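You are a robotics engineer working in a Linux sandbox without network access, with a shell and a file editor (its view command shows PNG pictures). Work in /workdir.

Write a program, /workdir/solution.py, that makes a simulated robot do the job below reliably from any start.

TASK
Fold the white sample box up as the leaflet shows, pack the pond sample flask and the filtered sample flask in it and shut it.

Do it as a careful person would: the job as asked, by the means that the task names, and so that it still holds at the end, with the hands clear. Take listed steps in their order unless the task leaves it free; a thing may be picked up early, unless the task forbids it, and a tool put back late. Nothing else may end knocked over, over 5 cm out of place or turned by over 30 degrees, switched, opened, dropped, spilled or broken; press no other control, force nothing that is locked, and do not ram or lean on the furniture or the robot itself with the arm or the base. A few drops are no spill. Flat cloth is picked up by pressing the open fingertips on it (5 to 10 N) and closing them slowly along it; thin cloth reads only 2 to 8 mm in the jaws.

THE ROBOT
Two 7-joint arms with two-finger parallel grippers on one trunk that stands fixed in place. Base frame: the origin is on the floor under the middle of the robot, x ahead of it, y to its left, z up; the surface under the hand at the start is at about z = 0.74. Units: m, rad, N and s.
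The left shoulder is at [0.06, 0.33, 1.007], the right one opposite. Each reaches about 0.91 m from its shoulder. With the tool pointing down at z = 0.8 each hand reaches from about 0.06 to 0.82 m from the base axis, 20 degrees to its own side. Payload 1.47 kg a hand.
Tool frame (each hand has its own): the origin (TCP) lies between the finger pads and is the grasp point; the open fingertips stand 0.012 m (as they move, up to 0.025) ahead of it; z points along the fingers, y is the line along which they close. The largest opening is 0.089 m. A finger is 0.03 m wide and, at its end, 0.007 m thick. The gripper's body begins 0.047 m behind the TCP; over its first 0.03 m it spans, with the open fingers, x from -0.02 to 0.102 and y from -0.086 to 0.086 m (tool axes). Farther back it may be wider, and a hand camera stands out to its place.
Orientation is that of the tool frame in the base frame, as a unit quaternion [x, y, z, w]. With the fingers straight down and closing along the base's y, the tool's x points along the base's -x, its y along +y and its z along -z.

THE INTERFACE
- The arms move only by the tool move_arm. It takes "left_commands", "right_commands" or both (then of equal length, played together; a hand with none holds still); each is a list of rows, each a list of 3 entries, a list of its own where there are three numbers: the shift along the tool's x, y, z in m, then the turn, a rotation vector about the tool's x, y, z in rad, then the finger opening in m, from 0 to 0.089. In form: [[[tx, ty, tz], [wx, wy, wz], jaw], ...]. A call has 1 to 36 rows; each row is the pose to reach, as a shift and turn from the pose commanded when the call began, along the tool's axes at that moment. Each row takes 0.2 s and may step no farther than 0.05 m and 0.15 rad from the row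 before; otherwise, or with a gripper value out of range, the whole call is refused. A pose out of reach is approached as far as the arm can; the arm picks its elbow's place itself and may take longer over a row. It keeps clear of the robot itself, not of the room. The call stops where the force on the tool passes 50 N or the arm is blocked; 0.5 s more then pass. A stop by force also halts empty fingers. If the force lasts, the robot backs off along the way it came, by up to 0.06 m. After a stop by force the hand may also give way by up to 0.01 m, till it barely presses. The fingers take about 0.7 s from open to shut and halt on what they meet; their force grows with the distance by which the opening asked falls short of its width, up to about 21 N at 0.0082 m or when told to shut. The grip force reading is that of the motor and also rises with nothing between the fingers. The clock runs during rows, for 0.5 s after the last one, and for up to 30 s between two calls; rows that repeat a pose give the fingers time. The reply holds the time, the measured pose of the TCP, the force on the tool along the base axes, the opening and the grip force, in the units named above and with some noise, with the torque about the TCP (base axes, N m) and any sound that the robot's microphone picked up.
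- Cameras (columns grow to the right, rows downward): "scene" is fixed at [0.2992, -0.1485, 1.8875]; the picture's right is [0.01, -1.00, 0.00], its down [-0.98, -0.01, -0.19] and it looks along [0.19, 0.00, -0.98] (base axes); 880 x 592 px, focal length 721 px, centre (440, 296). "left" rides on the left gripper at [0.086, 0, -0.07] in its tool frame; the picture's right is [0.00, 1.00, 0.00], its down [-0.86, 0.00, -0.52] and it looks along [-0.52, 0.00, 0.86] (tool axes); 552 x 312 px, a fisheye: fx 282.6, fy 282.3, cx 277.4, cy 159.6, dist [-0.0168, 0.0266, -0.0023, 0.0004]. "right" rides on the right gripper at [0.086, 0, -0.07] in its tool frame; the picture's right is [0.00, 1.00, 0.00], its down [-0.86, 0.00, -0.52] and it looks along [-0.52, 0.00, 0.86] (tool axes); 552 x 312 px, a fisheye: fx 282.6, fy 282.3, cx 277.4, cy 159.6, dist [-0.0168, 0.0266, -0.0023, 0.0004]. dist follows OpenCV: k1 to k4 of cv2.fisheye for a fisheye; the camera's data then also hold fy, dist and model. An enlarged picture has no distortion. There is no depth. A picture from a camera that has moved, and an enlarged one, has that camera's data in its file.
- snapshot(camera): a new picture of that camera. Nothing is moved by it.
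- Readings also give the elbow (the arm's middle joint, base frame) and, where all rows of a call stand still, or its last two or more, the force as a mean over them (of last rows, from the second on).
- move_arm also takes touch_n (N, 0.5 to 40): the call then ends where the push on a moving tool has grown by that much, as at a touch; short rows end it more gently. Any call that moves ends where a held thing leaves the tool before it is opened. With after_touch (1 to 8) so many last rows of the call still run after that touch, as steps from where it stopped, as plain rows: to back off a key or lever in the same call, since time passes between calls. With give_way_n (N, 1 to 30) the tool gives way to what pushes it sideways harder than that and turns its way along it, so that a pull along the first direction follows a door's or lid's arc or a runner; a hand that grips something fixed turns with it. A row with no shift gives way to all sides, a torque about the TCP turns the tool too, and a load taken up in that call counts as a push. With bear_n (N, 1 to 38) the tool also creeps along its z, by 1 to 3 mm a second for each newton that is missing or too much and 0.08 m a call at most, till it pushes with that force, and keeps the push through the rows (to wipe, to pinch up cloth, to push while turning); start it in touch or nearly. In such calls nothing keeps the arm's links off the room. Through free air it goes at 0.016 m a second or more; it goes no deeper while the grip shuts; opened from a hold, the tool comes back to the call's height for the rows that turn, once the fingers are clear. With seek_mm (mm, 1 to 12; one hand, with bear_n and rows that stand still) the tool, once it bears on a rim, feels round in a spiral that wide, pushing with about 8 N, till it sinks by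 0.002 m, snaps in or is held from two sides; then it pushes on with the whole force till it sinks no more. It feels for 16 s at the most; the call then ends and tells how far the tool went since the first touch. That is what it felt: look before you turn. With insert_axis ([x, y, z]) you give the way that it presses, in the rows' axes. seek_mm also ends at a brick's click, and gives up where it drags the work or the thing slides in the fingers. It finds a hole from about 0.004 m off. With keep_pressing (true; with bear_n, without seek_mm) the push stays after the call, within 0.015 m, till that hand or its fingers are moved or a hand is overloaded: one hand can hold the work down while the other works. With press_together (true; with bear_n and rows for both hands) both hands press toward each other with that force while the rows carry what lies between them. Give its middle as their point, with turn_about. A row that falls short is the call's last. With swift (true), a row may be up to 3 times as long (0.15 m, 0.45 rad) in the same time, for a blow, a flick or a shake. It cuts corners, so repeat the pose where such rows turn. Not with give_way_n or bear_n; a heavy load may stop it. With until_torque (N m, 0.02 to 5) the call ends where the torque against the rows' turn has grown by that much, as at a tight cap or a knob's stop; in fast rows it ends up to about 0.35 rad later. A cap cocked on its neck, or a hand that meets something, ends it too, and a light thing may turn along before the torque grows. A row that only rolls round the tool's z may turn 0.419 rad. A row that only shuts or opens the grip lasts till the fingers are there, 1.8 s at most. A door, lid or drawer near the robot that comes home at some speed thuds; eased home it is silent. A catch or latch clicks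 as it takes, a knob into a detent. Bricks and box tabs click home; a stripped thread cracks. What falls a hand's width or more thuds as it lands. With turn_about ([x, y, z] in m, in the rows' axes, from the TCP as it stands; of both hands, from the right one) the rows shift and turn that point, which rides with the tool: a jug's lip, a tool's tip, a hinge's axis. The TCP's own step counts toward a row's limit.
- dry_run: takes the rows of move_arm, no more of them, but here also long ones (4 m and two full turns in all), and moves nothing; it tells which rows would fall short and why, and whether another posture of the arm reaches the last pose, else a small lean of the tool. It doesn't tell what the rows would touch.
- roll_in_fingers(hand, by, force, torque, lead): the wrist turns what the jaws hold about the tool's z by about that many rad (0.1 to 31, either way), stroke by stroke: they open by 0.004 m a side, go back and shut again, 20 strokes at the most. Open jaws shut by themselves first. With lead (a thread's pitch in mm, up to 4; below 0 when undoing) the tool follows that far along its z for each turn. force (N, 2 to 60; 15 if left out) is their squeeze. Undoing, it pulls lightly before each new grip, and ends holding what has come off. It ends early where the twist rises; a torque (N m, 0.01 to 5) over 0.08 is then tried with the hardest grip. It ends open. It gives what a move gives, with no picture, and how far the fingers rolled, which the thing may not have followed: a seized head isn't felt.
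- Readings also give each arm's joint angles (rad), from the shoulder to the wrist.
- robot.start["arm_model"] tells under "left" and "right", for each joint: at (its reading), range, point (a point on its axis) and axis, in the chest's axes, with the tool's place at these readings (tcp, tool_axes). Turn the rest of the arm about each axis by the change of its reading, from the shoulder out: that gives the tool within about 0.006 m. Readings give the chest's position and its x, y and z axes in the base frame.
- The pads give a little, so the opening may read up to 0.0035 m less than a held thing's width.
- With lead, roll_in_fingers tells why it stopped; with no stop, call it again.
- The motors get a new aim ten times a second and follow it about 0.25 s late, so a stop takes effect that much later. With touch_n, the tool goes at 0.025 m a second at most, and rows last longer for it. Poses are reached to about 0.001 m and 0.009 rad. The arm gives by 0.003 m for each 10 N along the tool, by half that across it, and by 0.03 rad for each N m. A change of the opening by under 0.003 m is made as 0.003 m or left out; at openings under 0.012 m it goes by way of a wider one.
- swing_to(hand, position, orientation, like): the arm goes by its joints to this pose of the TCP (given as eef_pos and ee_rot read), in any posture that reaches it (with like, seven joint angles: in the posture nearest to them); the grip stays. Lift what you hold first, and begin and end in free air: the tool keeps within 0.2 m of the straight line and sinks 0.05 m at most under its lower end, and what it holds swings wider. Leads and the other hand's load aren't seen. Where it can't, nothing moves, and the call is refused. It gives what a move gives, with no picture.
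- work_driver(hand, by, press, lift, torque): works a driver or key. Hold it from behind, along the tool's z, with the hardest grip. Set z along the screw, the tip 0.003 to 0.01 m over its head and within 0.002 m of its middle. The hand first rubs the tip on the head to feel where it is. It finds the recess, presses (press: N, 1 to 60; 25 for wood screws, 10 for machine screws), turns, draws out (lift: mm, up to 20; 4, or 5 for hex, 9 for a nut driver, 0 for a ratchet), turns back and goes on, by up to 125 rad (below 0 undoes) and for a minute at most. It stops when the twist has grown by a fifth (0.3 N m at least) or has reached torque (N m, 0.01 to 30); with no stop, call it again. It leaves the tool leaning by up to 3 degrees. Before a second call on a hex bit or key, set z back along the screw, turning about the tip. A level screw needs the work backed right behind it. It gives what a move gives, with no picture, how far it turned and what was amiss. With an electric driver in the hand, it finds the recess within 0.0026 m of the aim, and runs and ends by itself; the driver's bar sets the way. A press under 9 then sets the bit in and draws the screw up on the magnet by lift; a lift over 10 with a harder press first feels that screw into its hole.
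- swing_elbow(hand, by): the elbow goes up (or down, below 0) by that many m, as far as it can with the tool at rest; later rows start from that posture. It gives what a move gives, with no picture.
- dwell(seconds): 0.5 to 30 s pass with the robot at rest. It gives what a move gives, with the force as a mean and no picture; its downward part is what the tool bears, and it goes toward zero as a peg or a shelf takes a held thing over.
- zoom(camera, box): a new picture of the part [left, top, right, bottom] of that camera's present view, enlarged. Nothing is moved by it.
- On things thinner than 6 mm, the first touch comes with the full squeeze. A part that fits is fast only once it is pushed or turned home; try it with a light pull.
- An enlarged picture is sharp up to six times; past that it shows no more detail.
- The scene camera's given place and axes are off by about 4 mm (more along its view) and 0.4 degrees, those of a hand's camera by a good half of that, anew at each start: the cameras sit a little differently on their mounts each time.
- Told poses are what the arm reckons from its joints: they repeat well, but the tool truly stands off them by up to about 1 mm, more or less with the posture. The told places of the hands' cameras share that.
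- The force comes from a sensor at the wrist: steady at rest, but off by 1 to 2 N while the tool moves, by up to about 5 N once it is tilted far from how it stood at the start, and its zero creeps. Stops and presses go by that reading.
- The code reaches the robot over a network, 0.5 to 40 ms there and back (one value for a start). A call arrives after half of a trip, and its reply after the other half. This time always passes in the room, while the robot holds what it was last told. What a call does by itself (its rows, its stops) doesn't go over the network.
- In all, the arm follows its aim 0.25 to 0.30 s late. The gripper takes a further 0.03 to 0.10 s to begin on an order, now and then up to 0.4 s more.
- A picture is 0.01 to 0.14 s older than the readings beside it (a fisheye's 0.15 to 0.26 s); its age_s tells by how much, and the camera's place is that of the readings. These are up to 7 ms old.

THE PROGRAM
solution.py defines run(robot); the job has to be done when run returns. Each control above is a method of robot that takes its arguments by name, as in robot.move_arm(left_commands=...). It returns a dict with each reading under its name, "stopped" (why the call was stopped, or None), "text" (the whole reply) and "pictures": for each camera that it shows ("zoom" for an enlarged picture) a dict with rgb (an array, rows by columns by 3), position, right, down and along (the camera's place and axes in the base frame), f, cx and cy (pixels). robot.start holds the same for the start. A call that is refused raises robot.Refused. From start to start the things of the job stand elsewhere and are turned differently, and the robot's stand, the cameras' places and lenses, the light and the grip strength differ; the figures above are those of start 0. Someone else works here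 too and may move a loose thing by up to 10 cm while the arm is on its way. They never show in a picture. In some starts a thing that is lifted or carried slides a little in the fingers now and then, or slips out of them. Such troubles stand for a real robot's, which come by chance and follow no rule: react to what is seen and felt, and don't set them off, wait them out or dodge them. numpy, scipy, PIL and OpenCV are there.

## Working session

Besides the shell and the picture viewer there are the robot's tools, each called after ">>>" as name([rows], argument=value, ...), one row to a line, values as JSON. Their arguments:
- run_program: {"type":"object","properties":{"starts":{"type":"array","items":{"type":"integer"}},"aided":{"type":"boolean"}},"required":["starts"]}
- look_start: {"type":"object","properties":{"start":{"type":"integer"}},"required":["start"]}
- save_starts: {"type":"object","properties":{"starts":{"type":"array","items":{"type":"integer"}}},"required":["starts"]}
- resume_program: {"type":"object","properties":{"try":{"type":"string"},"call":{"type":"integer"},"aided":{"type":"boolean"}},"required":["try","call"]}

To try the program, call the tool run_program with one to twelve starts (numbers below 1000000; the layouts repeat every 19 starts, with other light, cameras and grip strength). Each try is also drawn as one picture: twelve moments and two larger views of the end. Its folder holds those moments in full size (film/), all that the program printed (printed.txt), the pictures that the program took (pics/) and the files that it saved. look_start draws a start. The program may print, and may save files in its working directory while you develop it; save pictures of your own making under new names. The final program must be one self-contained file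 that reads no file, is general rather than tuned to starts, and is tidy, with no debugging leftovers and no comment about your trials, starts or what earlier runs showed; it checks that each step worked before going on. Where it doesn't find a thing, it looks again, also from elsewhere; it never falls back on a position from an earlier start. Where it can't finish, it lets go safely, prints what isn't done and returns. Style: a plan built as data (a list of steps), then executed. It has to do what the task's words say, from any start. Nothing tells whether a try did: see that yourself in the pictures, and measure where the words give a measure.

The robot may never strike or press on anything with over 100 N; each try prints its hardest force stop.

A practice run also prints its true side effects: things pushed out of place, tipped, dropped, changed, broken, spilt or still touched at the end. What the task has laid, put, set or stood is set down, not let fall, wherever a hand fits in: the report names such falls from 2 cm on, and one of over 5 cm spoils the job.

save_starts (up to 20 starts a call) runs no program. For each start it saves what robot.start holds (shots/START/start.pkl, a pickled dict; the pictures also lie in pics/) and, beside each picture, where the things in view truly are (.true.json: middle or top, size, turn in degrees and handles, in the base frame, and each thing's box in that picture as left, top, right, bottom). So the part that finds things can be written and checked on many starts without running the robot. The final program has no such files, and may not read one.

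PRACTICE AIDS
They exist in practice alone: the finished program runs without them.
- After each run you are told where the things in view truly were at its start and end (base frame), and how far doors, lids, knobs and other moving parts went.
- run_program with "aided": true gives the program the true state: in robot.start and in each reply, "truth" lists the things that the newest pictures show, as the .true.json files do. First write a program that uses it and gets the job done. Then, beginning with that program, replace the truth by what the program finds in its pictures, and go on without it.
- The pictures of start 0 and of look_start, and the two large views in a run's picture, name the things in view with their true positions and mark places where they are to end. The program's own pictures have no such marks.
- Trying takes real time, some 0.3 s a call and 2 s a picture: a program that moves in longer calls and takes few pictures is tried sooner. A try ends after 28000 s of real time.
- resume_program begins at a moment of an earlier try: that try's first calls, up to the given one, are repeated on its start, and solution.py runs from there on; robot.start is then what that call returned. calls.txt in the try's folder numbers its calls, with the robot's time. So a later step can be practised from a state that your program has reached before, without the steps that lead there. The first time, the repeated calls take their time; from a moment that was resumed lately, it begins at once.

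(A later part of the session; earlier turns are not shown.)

>>> run_program(starts=[0,3,9,13,18,21], aided=true)

```text
start 0: the program ran to its end; ended at 1006 s after 518 calls; force stops 1, the hardest at 50 N; side effects: none; picture: runs/073_start0/film.png
truly, at the start (base frame, m): white sample box middle [0.472, -0.168, 0.741], turned -164.0 degrees; pond sample flask middle [0.606, 0.139, 0.749], turned -68.0 degrees; white sample box inside top [0.473, -0.17, 0.743], turned -164.0 degrees; filtered sample flask middle [0.662, -0.021, 0.749], turned 106.0 degrees; white sample box right side middle [0.36, -0.2, 0.741], turned to -0.0 degrees (shut 90.0, open 0.0); white sample box right back ear middle [0.387, -0.294, 0.741], turned to 0.0 degrees (shut 90.0, open 0.0); white sample box back wall middle [0.5, -0.266, 0.741], turned to -0.0 degrees (shut 90.0, open 0.0); white sample box right front ear middle [0.334, -0.106, 0.741], turned to -0.0 degrees (shut 90.0, open 0.0); white sample box front wall middle [0.445, -0.071, 0.741], turned to -0.0 degrees (shut 90.0, open 0.0); white sample box right lid wing middle [0.426, -0.389, 0.741], turned to 0.0 degrees (shut 90.0, open 0.0); white sample box wall top middle [0.436, -0.039, 0.741], turned to -0.0 degrees (shut 90.0, open 0.0); white sample box lid middle [0.526, -0.358, 0.741], turned to -0.0 degrees (shut 90.0, open 0.0); white sample box left side middle [0.584, -0.137, 0.741], turned to -0.0 degrees (shut 90.0, open 0.0); white sample box left back ear middle [0.61, -0.231, 0.741], turned to 0.0 degrees (shut 90.0, open 0.0); white sample box inner wall middle [0.427, -0.008, 0.741], turned to -0.0 degrees (shut 90.0, open 0.0); white sample box left front ear middle [0.557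, -0.043, 0.741], turned to -0.0 degrees (shut 90.0, open 0.0)
truly, at the end (base frame, m): white sample box middle [0.451, -0.08, 0.741], turned 179.0 degrees; white sample box wall top middle [0.452, -0.012, 0.801], turned to 85.7 degrees (shut 90.0, open 0.0); white sample box lid middle [0.451, -0.088, 0.801], turned to 92.0 degrees (shut 90.0, open 0.0); white sample box lid flap middle [0.452, -0.02, 0.776], turned to 87.8 degrees (shut 90.0, open 0.0); white sample box inner wall middle [0.452, -0.016, 0.772], turned to 93.6 degrees (shut 90.0, open 0.0); white sample box front wall middle [0.452, -0.009, 0.771], turned to 89.5 degrees (shut 90.0, open 0.0); white sample box right lid wing middle [0.369, -0.083, 0.779], turned to 89.4 degrees (shut 90.0, open 0.0); white sample box right side middle [0.364, -0.079, 0.771], turned to 89.3 degrees (shut 90.0, open 0.0); white sample box left side middle [0.538, -0.082, 0.771], turned to 89.5 degrees (shut 90.0, open 0.0); white sample box back wall middle [0.45, -0.153, 0.771], turned to 87.8 degrees (shut 90.0, open 0.0)
truly, parts that move: white sample box right side turns from 90 (shut) to 0 (open) degrees: -0 at the start, -0.2 to 139.8 on the way, 89.3 at the end; white sample box right back ear turns from 90 (shut) to 0 (open) degrees: 0 at the start, -10.4 to 146.4 on the way, 89.5 at the end; white sample box back wall turns from 90 (shut) to 0 (open) degrees: -0 at the start, -1.3 to 90.4 on the way, 87.8 at the end; white sample box right front ear turns from 90 (shut) to 0 (open) degrees: -0 at the start, -10.4 to 145.8 on the way, 89.6 at the end; white sample box front wall turns from 90 (shut) to 0 (open) degrees: -0 at the start, -0.3 to 90.5 on the way, 89.5 at the end; white sample box right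 lid wing turns from 90 (shut) to 0 (open) degrees: 0 at the start, -0.3 to 150.2 on the way, 89.4 at the end; white sample box wall top turns from 90 (shut) to 0 (open) degrees: -0 at the start, -0.5 to 88.1 on the way, 85.7 at the end; white sample box lid turns from 90 (shut) to 0 (open) degrees: -0 at the start, -0.6 to 92 on the way, 92 at the end
Trying to lift the far side: a move was cut short (stopped in row 4 (left hand): the force on the tool passed its limit at 50 N (the readings are from after the stop); the commanded pose is now the measured one).
The box is folded and shut, with both flasks in it.

start 3: the program ran to its end; ended at 1061 s after 544 calls; force stops 0; side effects: none; picture: runs/073_start3/film.png
truly, at the start (base frame, m): white sample box middle [0.537, -0.103, 0.741], turned 142.0 degrees; pond sample flask middle [0.625, 0.149, 0.749], turned -161.0 degrees; white sample box inside top [0.536, -0.105, 0.743], turned 142.0 degrees; filtered sample flask middle [0.412, 0.081, 0.749], turned 90.0 degrees; white sample box back wall middle [0.474, -0.183, 0.741], turned to -0.0 degrees (shut 90.0, open 0.0); white sample box right back ear middle [0.385, -0.109, 0.741], turned to 0.0 degrees (shut 90.0, open 0.0); white sample box lid middle [0.415, -0.259, 0.741], turned to -0.0 degrees (shut 90.0, open 0.0); white sample box right lid wing middle [0.331, -0.197, 0.741], turned to 0.0 degrees (shut 90.0, open 0.0); white sample box right side middle [0.445, -0.032, 0.741], turned to -0.0 degrees (shut 90.0, open 0.0); white sample box left back ear middle [0.568, -0.252, 0.741], turned to 0.0 degrees (shut 90.0, open 0.0); white sample box left lid wing middle [0.495, -0.325, 0.741], turned to 0.0 degrees (shut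 90.0, open 0.0); white sample box left side middle [0.628, -0.175, 0.741], turned to -0.0 degrees (shut 90.0, open 0.0); white sample box lid flap middle [0.358, -0.33, 0.741], turned to -0.0 degrees (shut 90.0, open 0.0); white sample box front wall middle [0.599, -0.024, 0.741], turned to -0.0 degrees (shut 90.0, open 0.0); white sample box right front ear middle [0.506, 0.045, 0.741], turned to -0.0 degrees (shut 90.0, open 0.0); white sample box wall top middle [0.619, 0.002, 0.741], turned to -0.0 degrees (shut 90.0, open 0.0)
truly, at the end (base frame, m): white sample box middle [0.45, -0.079, 0.741], turned 179.0 degrees; white sample box wall top middle [0.45, -0.011, 0.801], turned to 85.2 degrees (shut 90.0, open 0.0); white sample box lid middle [0.449, -0.086, 0.8], turned to 91.5 degrees (shut 90.0, open 0.0); white sample box lid flap middle [0.45, -0.019, 0.775], turned to 88.5 degrees (shut 90.0, open 0.0); white sample box inner wall middle [0.45, -0.015, 0.772], turned to 94.1 degrees (shut 90.0, open 0.0); white sample box front wall middle [0.45, -0.008, 0.771], turned to 89.5 degrees (shut 90.0, open 0.0); white sample box right side middle [0.363, -0.078, 0.771], turned to 89.3 degrees (shut 90.0, open 0.0); white sample box left side middle [0.536, -0.081, 0.771], turned to 89.3 degrees (shut 90.0, open 0.0); white sample box back wall middle [0.449, -0.152, 0.771], turned to 88.8 degrees (shut 90.0, open 0.0); white sample box left back ear middle [0.506, -0.149, 0.771], turned to 89.5 degrees (shut 90.0, open 0.0)
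truly, parts that move: white sample box back wall turns from 90 (shut) to 0 (open) degrees: -0 at the start, -1.3 to 90.4 on the way, 88.8 at the end; white sample box right back ear turns from 90 (shut) to 0 (open) degrees: 0 at the start, -11.7 to 145.9 on the way, 89.5 at the end; white sample box lid turns from 90 (shut) to 0 (open) degrees: -0 at the start, -0.7 to 91.5 on the way, 91.5 at the end; white sample box right lid wing turns from 90 (shut) to 0 (open) degrees: 0 at the start, -0.1 to 150.8 on the way, 89.4 at the end; white sample box right side turns from 90 (shut) to 0 (open) degrees: -0 at the start, -0.1 to 140.5 on the way, 89.3 at the end; white sample box left back ear turns from 90 (shut) to 0 (open) degrees: 0 at the start, -16.7 to 146 on the way, 89.5 at the end; white sample box left lid wing turns from 90 (shut) to 0 (open) degrees: 0 at the start, 0 to 157.3 on the way, 93.7 at the end; white sample box left side turns from 90 (shut) to 0 (open) degrees: -0 at the start, -0 to 142.4 on the way, 89.3 at the end
The box is folded and shut, with both flasks in it.

start 9: the program ran to its end; ended at 1027 s after 534 calls; force stops 1, the hardest at 50 N; side effects: none; picture: runs/073_start9/film.png
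truly, at the start (base frame, m): white sample box middle [0.422, -0.188, 0.741], turned -147.0 degrees; pond sample flask middle [0.624, 0.024, 0.749], turned 70.0 degrees; white sample box inside top [0.423, -0.189, 0.743], turned -147.0 degrees; filtered sample flask middle [0.406, 0.077, 0.749], turned 51.0 degrees; white sample box lid middle [0.529, -0.354, 0.741], turned to -0.0 degrees (shut 90.0, open 0.0); white sample box left lid wing middle [0.618, -0.3, 0.741], turned to 0.0 degrees (shut 90.0, open 0.0); white sample box back wall middle [0.477, -0.273, 0.741], turned to -0.0 degrees (shut 90.0, open 0.0); white sample box left back ear middle [0.573, -0.208, 0.741], turned to 0.0 degrees (shut 90.0, open 0.0); white sample box left front ear middle [0.467, -0.043, 0.741], turned to -0.0 degrees (shut 90.0, open 0.0); white sample box lid flap middle [0.578, -0.431, 0.741], turned to -0.0 degrees (shut 90.0, open 0.0); white sample box right lid wing middle [0.443, -0.413, 0.741], turned to 0.0 degrees (shut 90.0, open 0.0); white sample box right back ear middle [0.378, -0.333, 0.741], turned to 0.0 degrees (shut 90.0, open 0.0); white sample box inner wall middle [0.332, -0.048, 0.741], turned to -0.0 degrees (shut 90.0, open 0.0); white sample box wall top middle [0.35, -0.075, 0.741], turned to -0.0 degrees (shut 90.0, open 0.0); white sample box left side middle [0.52, -0.125, 0.741], turned to -0.0 degrees (shut 90.0, open 0.0); white sample box front wall middle [0.368, -0.103, 0.741], turned to -0.0 degrees (shut 90.0, open 0.0)
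truly, at the end (base frame, m): white sample box wall top middle [0.464, -0.01, 0.801], turned to 84.1 degrees (shut 90.0, open 0.0); white sample box lid middle [0.464, -0.086, 0.8], turned to 92.5 degrees (shut 90.0, open 0.0); white sample box lid flap middle [0.464, -0.018, 0.775], turned to 87.4 degrees (shut 90.0, open 0.0); white sample box inner wall middle [0.464, -0.014, 0.772], turned to 95.2 degrees (shut 90.0, open 0.0); white sample box front wall middle [0.464, -0.007, 0.771], turned to 89.6 degrees (shut 90.0, open 0.0); white sample box right lid wing middle [0.382, -0.082, 0.778], turned to 89.4 degrees (shut 90.0, open 0.0); white sample box right side middle [0.377, -0.079, 0.771], turned to 89.3 degrees (shut 90.0, open 0.0); white sample box left side middle [0.551, -0.078, 0.771], turned to 89.3 degrees (shut 90.0, open 0.0); white sample box back wall middle [0.464, -0.151, 0.771], turned to 87.9 degrees (shut 90.0, open 0.0); box leaflet middle [0.812, -0.209, 0.873], turned -78.0 degrees
truly, parts that move: white sample box lid turns from 90 (shut) to 0 (open) degrees: -0 at the start, -0.6 to 92.5 on the way, 92.5 at the end; white sample box left lid wing turns from 90 (shut) to 0 (open) degrees: 0 at the start, 0 to 157.3 on the way, 93.5 at the end; white sample box back wall turns from 90 (shut) to 0 (open) degrees: -0 at the start, -1.2 to 90.4 on the way, 87.9 at the end; white sample box left back ear turns from 90 (shut) to 0 (open) degrees: 0 at the start, -18.4 to 146.6 on the way, 89.5 at the end; white sample box left front ear turns from 90 (shut) to 0 (open) degrees: -0 at the start, -18.4 to 146.3 on the way, 89.6 at the end; white sample box lid flap turns from 90 (shut) to 0 (open) degrees: -0 at the start, -0 to 112.6 on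 the way, 87.4 at the end; white sample box right lid wing turns from 90 (shut) to 0 (open) degrees: 0 at the start, 0 to 152.1 on the way, 89.4 at the end; white sample box right back ear turns from 90 (shut) to 0 (open) degrees: 0 at the start, -14.7 to 146.2 on the way, 89.5 at the end
Trying to lift the near wing: a move was cut short (stopped in row 3 (right hand): the force on the tool passed its limit at 50 N (the readings are from after the stop); the commanded pose is now the measured one).
The box is folded and shut, with both flasks in it.

start 13: the program ran to its end; ended at 1009 s after 495 calls; force stops 0; side effects: none; picture: runs/073_start13/film.png
truly, at the start (base frame, m): white sample box middle [0.59, -0.145, 0.741], turned -167.0 degrees; pond sample flask middle [0.466, 0.214, 0.749], turned 58.0 degrees; white sample box inside top [0.591, -0.147, 0.743], turned -167.0 degrees; filtered sample flask middle [0.707, 0.106, 0.749], turned -17.0 degrees; white sample box right side middle [0.477, -0.171, 0.741], turned to -0.0 degrees (shut 90.0, open 0.0); white sample box right back ear middle [0.498, -0.266, 0.741], turned to 0.0 degrees (shut 90.0, open 0.0); white sample box right front ear middle [0.456, -0.075, 0.741], turned to -0.0 degrees (shut 90.0, open 0.0); white sample box back wall middle [0.612, -0.244, 0.741], turned to -0.0 degrees (shut 90.0, open 0.0); white sample box right lid wing middle [0.533, -0.364, 0.741], turned to 0.0 degrees (shut 90.0, open 0.0); white sample box front wall middle [0.568, -0.046, 0.741], turned to -0.0 degrees (shut 90.0, open 0.0); white sample box inner wall middle [0.554, 0.017, 0.741], turned to -0.0 degrees (shut 90.0, open 0.0); white sample box wall top middle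 [0.561, -0.014, 0.741], turned to -0.0 degrees (shut 90.0, open 0.0); white sample box lid middle [0.633, -0.338, 0.741], turned to -0.0 degrees (shut 90.0, open 0.0); white sample box left side middle [0.704, -0.12, 0.741], turned to -0.0 degrees (shut 90.0, open 0.0); white sample box left back ear middle [0.725, -0.215, 0.741], turned to 0.0 degrees (shut 90.0, open 0.0); white sample box left front ear middle [0.682, -0.025, 0.741], turned to -0.0 degrees (shut 90.0, open 0.0)
truly, at the end (base frame, m): white sample box wall top middle [0.501, 0.021, 0.801], turned to 84.5 degrees (shut 90.0, open 0.0); white sample box lid middle [0.499, -0.055, 0.8], turned to 92.4 degrees (shut 90.0, open 0.0); white sample box lid flap middle [0.5, 0.012, 0.775], turned to 87.5 degrees (shut 90.0, open 0.0); white sample box inner wall middle [0.501, 0.017, 0.772], turned to 94.8 degrees (shut 90.0, open 0.0); white sample box front wall middle [0.501, 0.024, 0.771], turned to 89.5 degrees (shut 90.0, open 0.0); white sample box right lid wing middle [0.417, -0.05, 0.778], turned to 88.9 degrees (shut 90.0, open 0.0); white sample box right side middle [0.413, -0.046, 0.771], turned to 89.3 degrees (shut 90.0, open 0.0); white sample box left side middle [0.586, -0.049, 0.771], turned to 89.3 degrees (shut 90.0, open 0.0); white sample box back wall middle [0.498, -0.12, 0.771], turned to 87.9 degrees (shut 90.0, open 0.0)
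truly, parts that move: white sample box right side turns from 90 (shut) to 0 (open) degrees: -0 at the start, -1.2 to 139.5 on the way, 89.3 at the end; white sample box right back ear turns from 90 (shut) to 0 (open) degrees: 0 at the start, -9.6 to 154.1 on the way, 89.5 at the end; white sample box right front ear turns from 90 (shut) to 0 (open) degrees: -0 at the start, -9.7 to 146.7 on the way, 89.6 at the end; white sample box back wall turns from 90 (shut) to 0 (open) degrees: -0 at the start, -1.2 to 90.4 on the way, 87.9 at the end; white sample box right lid wing turns from 90 (shut) to 0 (open) degrees: 0 at the start, -0.4 to 151.2 on the way, 88.9 at the end; white sample box front wall turns from 90 (shut) to 0 (open) degrees: -0 at the start, -3.4 to 90.5 on the way, 89.5 at the end; white sample box inner wall turns from 90 (shut) to 0 (open) degrees: -0 at the start, -0 to 124.8 on the way, 94.8 at the end; white sample box wall top turns from 90 (shut) to 0 (open) degrees: -0 at the start, -0.5 to 86.8 on the way, 84.5 at the end
The box is folded and shut, with both flasks in it.

start 18: the program ran to its end; ended at 1063 s after 540 calls; force stops 0; side effects: none; picture: runs/073_start18/film.png
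truly, at the start (base frame, m): white sample box middle [0.616, -0.218, 0.741], turned -177.0 degrees; pond sample flask middle [0.501, 0.155, 0.749], turned -98.0 degrees; white sample box inside top [0.616, -0.22, 0.743], turned -177.0 degrees; filtered sample flask middle [0.7, 0.105, 0.749], turned 33.0 degrees; white sample box right side middle [0.5, -0.225, 0.741], turned to -0.0 degrees (shut 90.0, open 0.0); white sample box right front ear middle [0.495, -0.127, 0.741], turned to -0.0 degrees (shut 90.0, open 0.0); white sample box right back ear middle [0.506, -0.322, 0.741], turned to 0.0 degrees (shut 90.0, open 0.0); white sample box front wall middle [0.611, -0.117, 0.741], turned to -0.0 degrees (shut 90.0, open 0.0); white sample box back wall middle [0.622, -0.32, 0.741], turned to -0.0 degrees (shut 90.0, open 0.0); white sample box wall top middle [0.609, -0.084, 0.741], turned to -0.0 degrees (shut 90.0, open 0.0); white sample box inner wall middle [0.607, -0.052, 0.741], turned to -0.0 degrees (shut 90.0, open 0.0); white sample box right lid wing middle [0.524, -0.425, 0.741], turned to 0.0 degrees (shut 90.0, open 0.0); white sample box lid middle [0.627, -0.415, 0.741], turned to 0.0 degrees (shut 90.0, open 0.0); white sample box left side middle [0.732, -0.212, 0.741], turned to -0.0 degrees (shut 90.0, open 0.0); white sample box left front ear middle [0.727, -0.114, 0.741], turned to -0.0 degrees (shut 90.0, open 0.0); white sample box left back ear middle [0.738, -0.309, 0.741], turned to 0.0 degrees (shut 90.0, open 0.0)
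truly, at the end (base frame, m): white sample box wall top middle [0.502, 0.018, 0.801], turned to 85.2 degrees (shut 90.0, open 0.0); white sample box lid middle [0.501, -0.056, 0.8], turned to 91.6 degrees (shut 90.0, open 0.0); white sample box lid flap middle [0.502, 0.01, 0.774], turned to 88.5 degrees (shut 90.0, open 0.0); white sample box inner wall middle [0.502, 0.014, 0.772], turned to 94.1 degrees (shut 90.0, open 0.0); white sample box front wall middle [0.502, 0.021, 0.771], turned to 89.5 degrees (shut 90.0, open 0.0); white sample box right lid wing middle [0.419, -0.052, 0.778], turned to 89.1 degrees (shut 90.0, open 0.0); white sample box right side middle [0.414, -0.049, 0.771], turned to 89.3 degrees (shut 90.0, open 0.0); white sample box left side middle [0.588, -0.052, 0.771], turned to 89.3 degrees (shut 90.0, open 0.0); white sample box back wall middle [0.5, -0.122, 0.771], turned to 89.2 degrees (shut 90.0, open 0.0); box leaflet middle [0.915, -0.304, 0.873], turned -81.0 degrees
truly, parts that move: white sample box right side turns from 90 (shut) to 0 (open) degrees: -0 at the start, -0.1 to 140.3 on the way, 89.3 at the end; white sample box right front ear turns from 90 (shut) to 0 (open) degrees: -0 at the start, -11.4 to 145.7 on the way, 89.6 at the end; white sample box right back ear turns from 90 (shut) to 0 (open) degrees: 0 at the start, -11.3 to 146.7 on the way, 89.6 at the end; white sample box front wall turns from 90 (shut) to 0 (open) degrees: -0 at the start, -1.2 to 90.5 on the way, 89.5 at the end; white sample box back wall turns from 90 (shut) to 0 (open) degrees: -0 at the start, -3.7 to 90.4 on the way, 89.2 at the end; white sample box wall top turns from 90 (shut) to 0 (open) degrees: -0 at the start, -0.5 to 87.5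 on the way, 85.2 at the end; white sample box inner wall turns from 90 (shut) to 0 (open) degrees: -0 at the start, -0 to 123.7 on the way, 94.1 at the end; white sample box right lid wing turns from 90 (shut) to 0 (open) degrees: 0 at the start, -0.3 to 151.4 on the way, 89.1 at the end
The box is folded and shut, with both flasks in it.

start 21: the program ran to its end; ended at 1017 s after 519 calls; force stops 0; side effects: none; picture: runs/073_start21/film.png
truly, at the start (base frame, m): white sample box middle [0.54, -0.271, 0.741], turned 5.0 degrees; pond sample flask middle [0.468, 0.127, 0.749], turned -26.0 degrees; white sample box inside top [0.539, -0.269, 0.743], turned 5.0 degrees; filtered sample flask middle [0.574, 0.115, 0.749], turned 139.0 degrees; white sample box lid flap middle [0.515, 0.017, 0.741], turned to -0.0 degrees (shut 90.0, open 0.0); white sample box left lid wing middle [0.419, -0.08, 0.741], turned to 0.0 degrees (shut 90.0, open 0.0); white sample box lid middle [0.523, -0.074, 0.741], turned to 0.0 degrees (shut 90.0, open 0.0); white sample box left side middle [0.424, -0.28, 0.741], turned to -0.0 degrees (shut 90.0, open 0.0); white sample box left front ear middle [0.432, -0.378, 0.741], turned to -0.0 degrees (shut 90.0, open 0.0); white sample box right lid wing middle [0.626, -0.062, 0.741], turned to 0.0 degrees (shut 90.0, open 0.0); white sample box front wall middle [0.548, -0.372, 0.741], turned to -0.0 degrees (shut 90.0, open 0.0); white sample box left back ear middle [0.416, -0.183, 0.741], turned to 0.0 degrees (shut 90.0, open 0.0); white sample box wall top middle [0.551, -0.404, 0.741], turned to -0.0 degrees (shut 90.0, open 0.0); white sample box back wall middle [0.531, -0.17, 0.741],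 turned to -0.0 degrees (shut 90.0, open 0.0); white sample box inner wall middle [0.554, -0.437, 0.741], turned to -0.0 degrees (shut 90.0, open 0.0); white sample box right back ear middle [0.647, -0.164, 0.741], turned to 0.0 degrees (shut 90.0, open 0.0)
truly, at the end (base frame, m): white sample box wall top middle [0.459, -0.01, 0.801], turned to 85.8 degrees (shut 90.0, open 0.0); white sample box lid middle [0.459, -0.085, 0.8], turned to 92.5 degrees (shut 90.0, open 0.0); white sample box lid flap middle [0.459, -0.018, 0.775], turned to 87.4 degrees (shut 90.0, open 0.0); white sample box inner wall middle [0.459, -0.014, 0.772], turned to 93.5 degrees (shut 90.0, open 0.0); white sample box front wall middle [0.459, -0.006, 0.771], turned to 89.5 degrees (shut 90.0, open 0.0); white sample box right lid wing middle [0.376, -0.082, 0.778], turned to 89.0 degrees (shut 90.0, open 0.0); white sample box left side middle [0.546, -0.078, 0.771], turned to 89.4 degrees (shut 90.0, open 0.0); white sample box right side middle [0.372, -0.078, 0.771], turned to 89.4 degrees (shut 90.0, open 0.0); white sample box back wall middle [0.459, -0.151, 0.771], turned to 87.9 degrees (shut 90.0, open 0.0); box leaflet middle [0.833, -0.222, 0.873], turned -92.0 degrees
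truly, parts that move: white sample box lid flap turns from 90 (shut) to 0 (open) degrees: -0 at the start, -0 to 113 on the way, 87.4 at the end; white sample box left lid wing turns from 90 (shut) to 0 (open) degrees: 0 at the start, 0 to 158.9 on the way, 94.6 at the end; white sample box lid turns from 90 (shut) to 0 (open) degrees: 0 at the start, -0.5 to 92.5 on the way, 92.5 at the end; white sample box left side turns from 90 (shut) to 0 (open) degrees: -0 at the start, -0 to 142.6 on the way, 89.4 at the end; white sample box left front ear turns from 90 (shut) to 0 (open) degrees: -0 at the start, -17.3 to 144.4 on the way, 89.6 at the end; white sample box right lid wing turns from 90 (shut) to 0 (open) degrees: 0 at the start, 0 to 150 on the way, 89 at the end; white sample box front wall turns from 90 (shut) to 0 (open) degrees: -0 at the start, -1.3 to 90.5 on the way, 89.5 at the end; white sample box left back ear turns from 90 (shut) to 0 (open) degrees: 0 at the start, -17.3 to 154.5 on the way, 89.5 at the end
The box is folded and shut, with both flasks in it.
```

```bash
cd /workdir; ls; ls runs | tail -20; wc -l dev/*.py
```

```text
__pycache__
a.png
b.png
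dev
m0.png
m12.png
m18.png
m6.png
mk.sh
off.sh
old
pics
runs
shots
solution.py
start0
064_start13
065_start13
066_start13
067_start13
068_start13
069_start0
069_start13
069_start16
069_start18
069_start3
069_start9
070_start18
071_start18
072_start18
073_start0
073_start13
073_start18
073_start21
073_start3
073_start9
    95 dev/base.py
    24 dev/clear.py
   204 dev/core.py
   101 dev/dbg.py
    15 dev/e1.py
    39 dev/e2.py
    46 dev/e3.py
    37 dev/e4.py
   254 dev/eyes.py
   676 dev/job.py
    96 dev/model.py
    11 dev/mont.py
    24 dev/off.py
     9 dev/sheet.py
    49 dev/stub.py
     8 dev/t1.py
    15 dev/t10.py
    15 dev/t11.py
    16 dev/t12.py
     9 dev/t13.py
     8 dev/t2.py
     7 dev/t3.py
     3 dev/t4.py
    27 dev/t5.py
    16 dev/t6.py
     1 dev/t7.py
     9 dev/t8.py
    18 dev/t9.py
    24 dev/v1.py
    14 dev/v2.py
    24 dev/v3.py
  1894 total
```

```bash
cd /workdir; cat dev/core.py
```

```text
"""Folds the sample box from its flat blank, packs the two flasks in it and shuts it.

The box is a model of hinged panels, fitted to the edges in the hand cameras' pictures. PLAN lists the steps;
after each action the robot looks at the box again, and goes on only once the step's checks are met.
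Lengths are in m, angles in degrees and forces in N.
"""
import itertools
import re
from collections import namedtuple

import numpy as np
import cv2
from scipy.spatial import cKDTree
from scipy.spatial.transform import Rotation

HANDS = ("left", "right")
SIDE = {"left": 1, "right": -1}
OTHER = {"left": "right", "right": "left"}
UP = np.array([0.0, 0.0, 1.0])
OPEN = 0.089
TABLE = 0.74
MOST_ROWS = 36
GIVE = 0.0003  # how far the arm yields to each newton along the tool


class Trouble(Exception):
    """A step did not come out as it should."""


def unit(v):
    v = np.asarray(v, float)
    return v / np.linalg.norm(v)


def turn(axis, degrees):
    return cv2.Rodrigues(unit(axis) * np.radians(degrees))[0]


def cos(degrees):
    return np.cos(np.radians(degrees))


def sin(degrees):
    return np.sin(np.radians(degrees))


def wrap(degrees):
    return (degrees + 180.0) % 360.0 - 180.0


def span(first, last, step):
    """Evenly spaced values after `first` up to `last`, at most `step` apart."""
    count = max(1, int(np.ceil(abs(last - first) / step)))
    return np.linspace(first, last, count + 1)[1:]


def reach(jaw):
    """How far the fingertips stand ahead of the TCP at this opening."""
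    return np.sqrt(0.055 ** 2 - (jaw / 2 - 0.009) ** 2) - 0.030


def attitude(heading, lean=(0.0, 0.0)):
    """Fingers down, camera side toward `heading`, wrist leaning by `lean` (base x, y; degrees)."""
    upright = turn(UP, heading) @ np.diag([1.0, -1.0, -1.0])
    return Rotation.from_rotvec(np.radians([-lean[1], lean[0], 0.0])).as_matrix() @ upright


def heading_and_lean(rot):
    """The inverse of attitude()."""
    top = -rot[:, 2]
    lean = top[:2] / max(np.hypot(*top[:2]), 1e-9) * np.degrees(np.arccos(np.clip(top[2], -1, 1)))
    side = (attitude(0.0, lean) @ np.diag([1.0, -1.0, -1.0])).T @ rot[:, 0]
    return np.degrees(np.arctan2(side[1], side[0])), lean


def offset(pose, by, jaw=None):
    """The pose shifted, and with another opening if one is given."""
    return pose[0] + np.asarray(by, float), pose[1], pose[2] if jaw is None else jaw


class Arms:
    """Moves the hands through poses (position, rotation, opening) given in the base frame."""

    def __init__(self, robot):
        self.robot = robot
        self.reply = robot.start
        self.aim = {h: self.pose(h) for h in HANDS}
        self.shoulder = {h: np.array(robot.start["arm_model"][h]["point"][0]) for h in HANDS}
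        self.clicks = 0
        self.carrying = False

    def pose(self, hand):
        gap = self.reply[hand + "_finger_gap"]
        return (np.array(self.reply[hand + "_eef_pos"], float),
                Rotation.from_quat(self.reply[hand + "_ee_rot"]).as_matrix(),
                float(np.clip(gap, 0, OPEN)) if gap > 0.002 else 0.0)

    def force(self, hand):
        return np.array(self.reply.get(hand + "_mean force", self.reply[hand + "_wrist_force"]), float)

    def note(self, reply):
        self.reply = reply
        self.clicks += str(reply.get("heard", "")).count("click")
        return reply

    def anchor(self, hand):
        """Take the measured pose as the commanded one; true while the hand is free."""
        self.aim[hand] = self.pose(hand)[:2] + (self.aim[hand][2],)

    def rows(self, ways, step, swivel):
        """These lists of poses, filled in with small steps that the hands take together."""
        rows = {h: [] for h in ways}
        here = {h: self.aim[h] for h in ways}
        for i in range(max(len(w) for w in ways.values())):
            goal = {h: w[min(i, len(w) - 1)] for h, w in ways.items()}
            twist = {h: Rotation.from_matrix(here[h][1].T @ goal[h][1]).as_rotvec() for h in ways}
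            length = max(max(np.linalg.norm(goal[h][0] - here[h][0]) / step, np.linalg.norm(twist[h]) / swivel) for h in ways)
            for h in ways:
                rows[h] += [(here[h][0] + t * (goal[h][0] - here[h][0]),
                             here[h][1] @ Rotation.from_rotvec(t * twist[h]).as_matrix(), goal[h][2])
                            for t in span(0, 1, 1.001 / max(length, 1))]
            here = goal
        return rows

    def move(self, ways, step=0.035, swivel=0.13, **options):
        """Play a list of poses for each hand; returns why the robot stopped, or None."""
        rows, commands = self.rows(ways, step, swivel), {}
        for h in ways:
            origin, axes, _ = self.aim[h]
            commands[h + "_commands"] = [
                [(axes.T @ (p - origin)).tolist(), Rotation.from_matrix(axes.T @ r).as_rotvec().tolist(), float(jaw)]
                for p, r, jaw in rows[h][:MOST_ROWS]]
        try:
            reply = self.note(self.robot.move_arm(**commands, **options))
        except self.robot.Refused as refusal:
            return str(refusal)
        why = reply["stopped"] or next((key for key in reply if "out of reach" in key), None)
        for h in ways:
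            self.aim[h] = rows[h][:MOST_ROWS][-1]
            if why:
                self.anchor(h)
        if why and (self.carrying or "held thing left" not in why):  # card that slides out of the fingers is no reason to stop
            return why
        done = int(re.search(r"row (\d+)", why).group(1)) - 1 if why else MOST_ROWS
        rest = {h: rows[h][done:] for h in ways}
        return self.move(rest, step, swivel, **options) if any(rest.values()) else None

    def follow(self, ways, **options):
        why = self.move(ways, **options)
        if why:
            raise Trouble("a move was cut short (%s)" % why)

    def touch(self, hand, by, force=3.0):
        """Go straight on by at most `by`; tells whether something was met."""
        why = self.move({hand: [offset(self.aim[hand], by)]}, step=0.002, touch_n=force)
        if why and "as was asked" not in why:
            raise Trouble("a probing move was cut short (%s)" % why)
        return bool(why)

    def wait(self, seconds):
        self.note(self.robot.dwell(seconds=seconds))

    def bearing(self, hand, position):
        """The direction of a place as seen from the hand's shoulder."""
        shoulder = self.shoulder[hand]
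        return np.degrees(np.arctan2(position[1] - shoulder[1], position[0] - shoulder[0]))

    def distance(self, hand, position):
        """How far a place is from the hand's shoulder, seen from above."""
        return np.linalg.norm((position - self.shoulder[hand])[..., :2], axis=-1)

    def straighten(self, hand):
        """Swing a free hand half a metre ahead of its shoulder, with the elbow straight up and the camera outward."""
        position, rot = np.r_[self.shoulder[hand][:2] + [0.5, 0], 1.0], attitude(90 * SIDE[hand])
        try:
            self.note(self.robot.swing_to(hand=hand, position=position.tolist(), like=[0.0, 0.08, 0.0, 1.85, 0.0, 1.21, 1.57],
                                          orientation=Rotation.from_matrix(rot).as_quat().tolist()))
        except self.robot.Refused:
            self.travel({hand: (position, rot, OPEN)}, position[2])
        self.anchor(hand)

    def way_to(self, hand, goal, height):
        """Up, across and down to `goal`, turning the wrist the way round that its stop allows."""
        position, rot, jaw = self.aim[hand]
        (h0, l0), (h1, l1) = heading_and_lean(rot), heading_and_lean(goal[1])
        wrist = np.degrees(self.reply[hand + "_joint angles"][6]) * SIDE[hand]
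        wrist -= self.bearing(hand, goal[0]) - self.bearing(hand, position)
        h1 = h0 + wrap(wrist + h1 - h0) - wrist
        start = np.r_[position[:2], max(position[2], height)]
        end = np.r_[goal[0][:2], max(goal[0][2], height)]
        count = int(np.ceil(max(np.linalg.norm(end - start) / 0.034, (abs(h1 - h0) + np.linalg.norm(l1 - l0)) / 7.0, 1)))
        way = [(start, rot, jaw)]
        for t in np.arange(1, count + 1) / count:
            way.append((start + t * (end - start), attitude(h0 + t * (h1 - h0), l0 + t * (l1 - l0)), goal[2]))
        return way

    def travel(self, goals, height):
        """Carry free hands over everything lower than `height` to their goals."""
        self.follow({h: self.way_to(h, g, height) for h, g in goals.items()})
        for h in goals:
            self.anchor(h)
        self.follow({h: [g] for h, g in goals.items()}, step=0.025)
        for h in goals:
            self.anchor(h)
```

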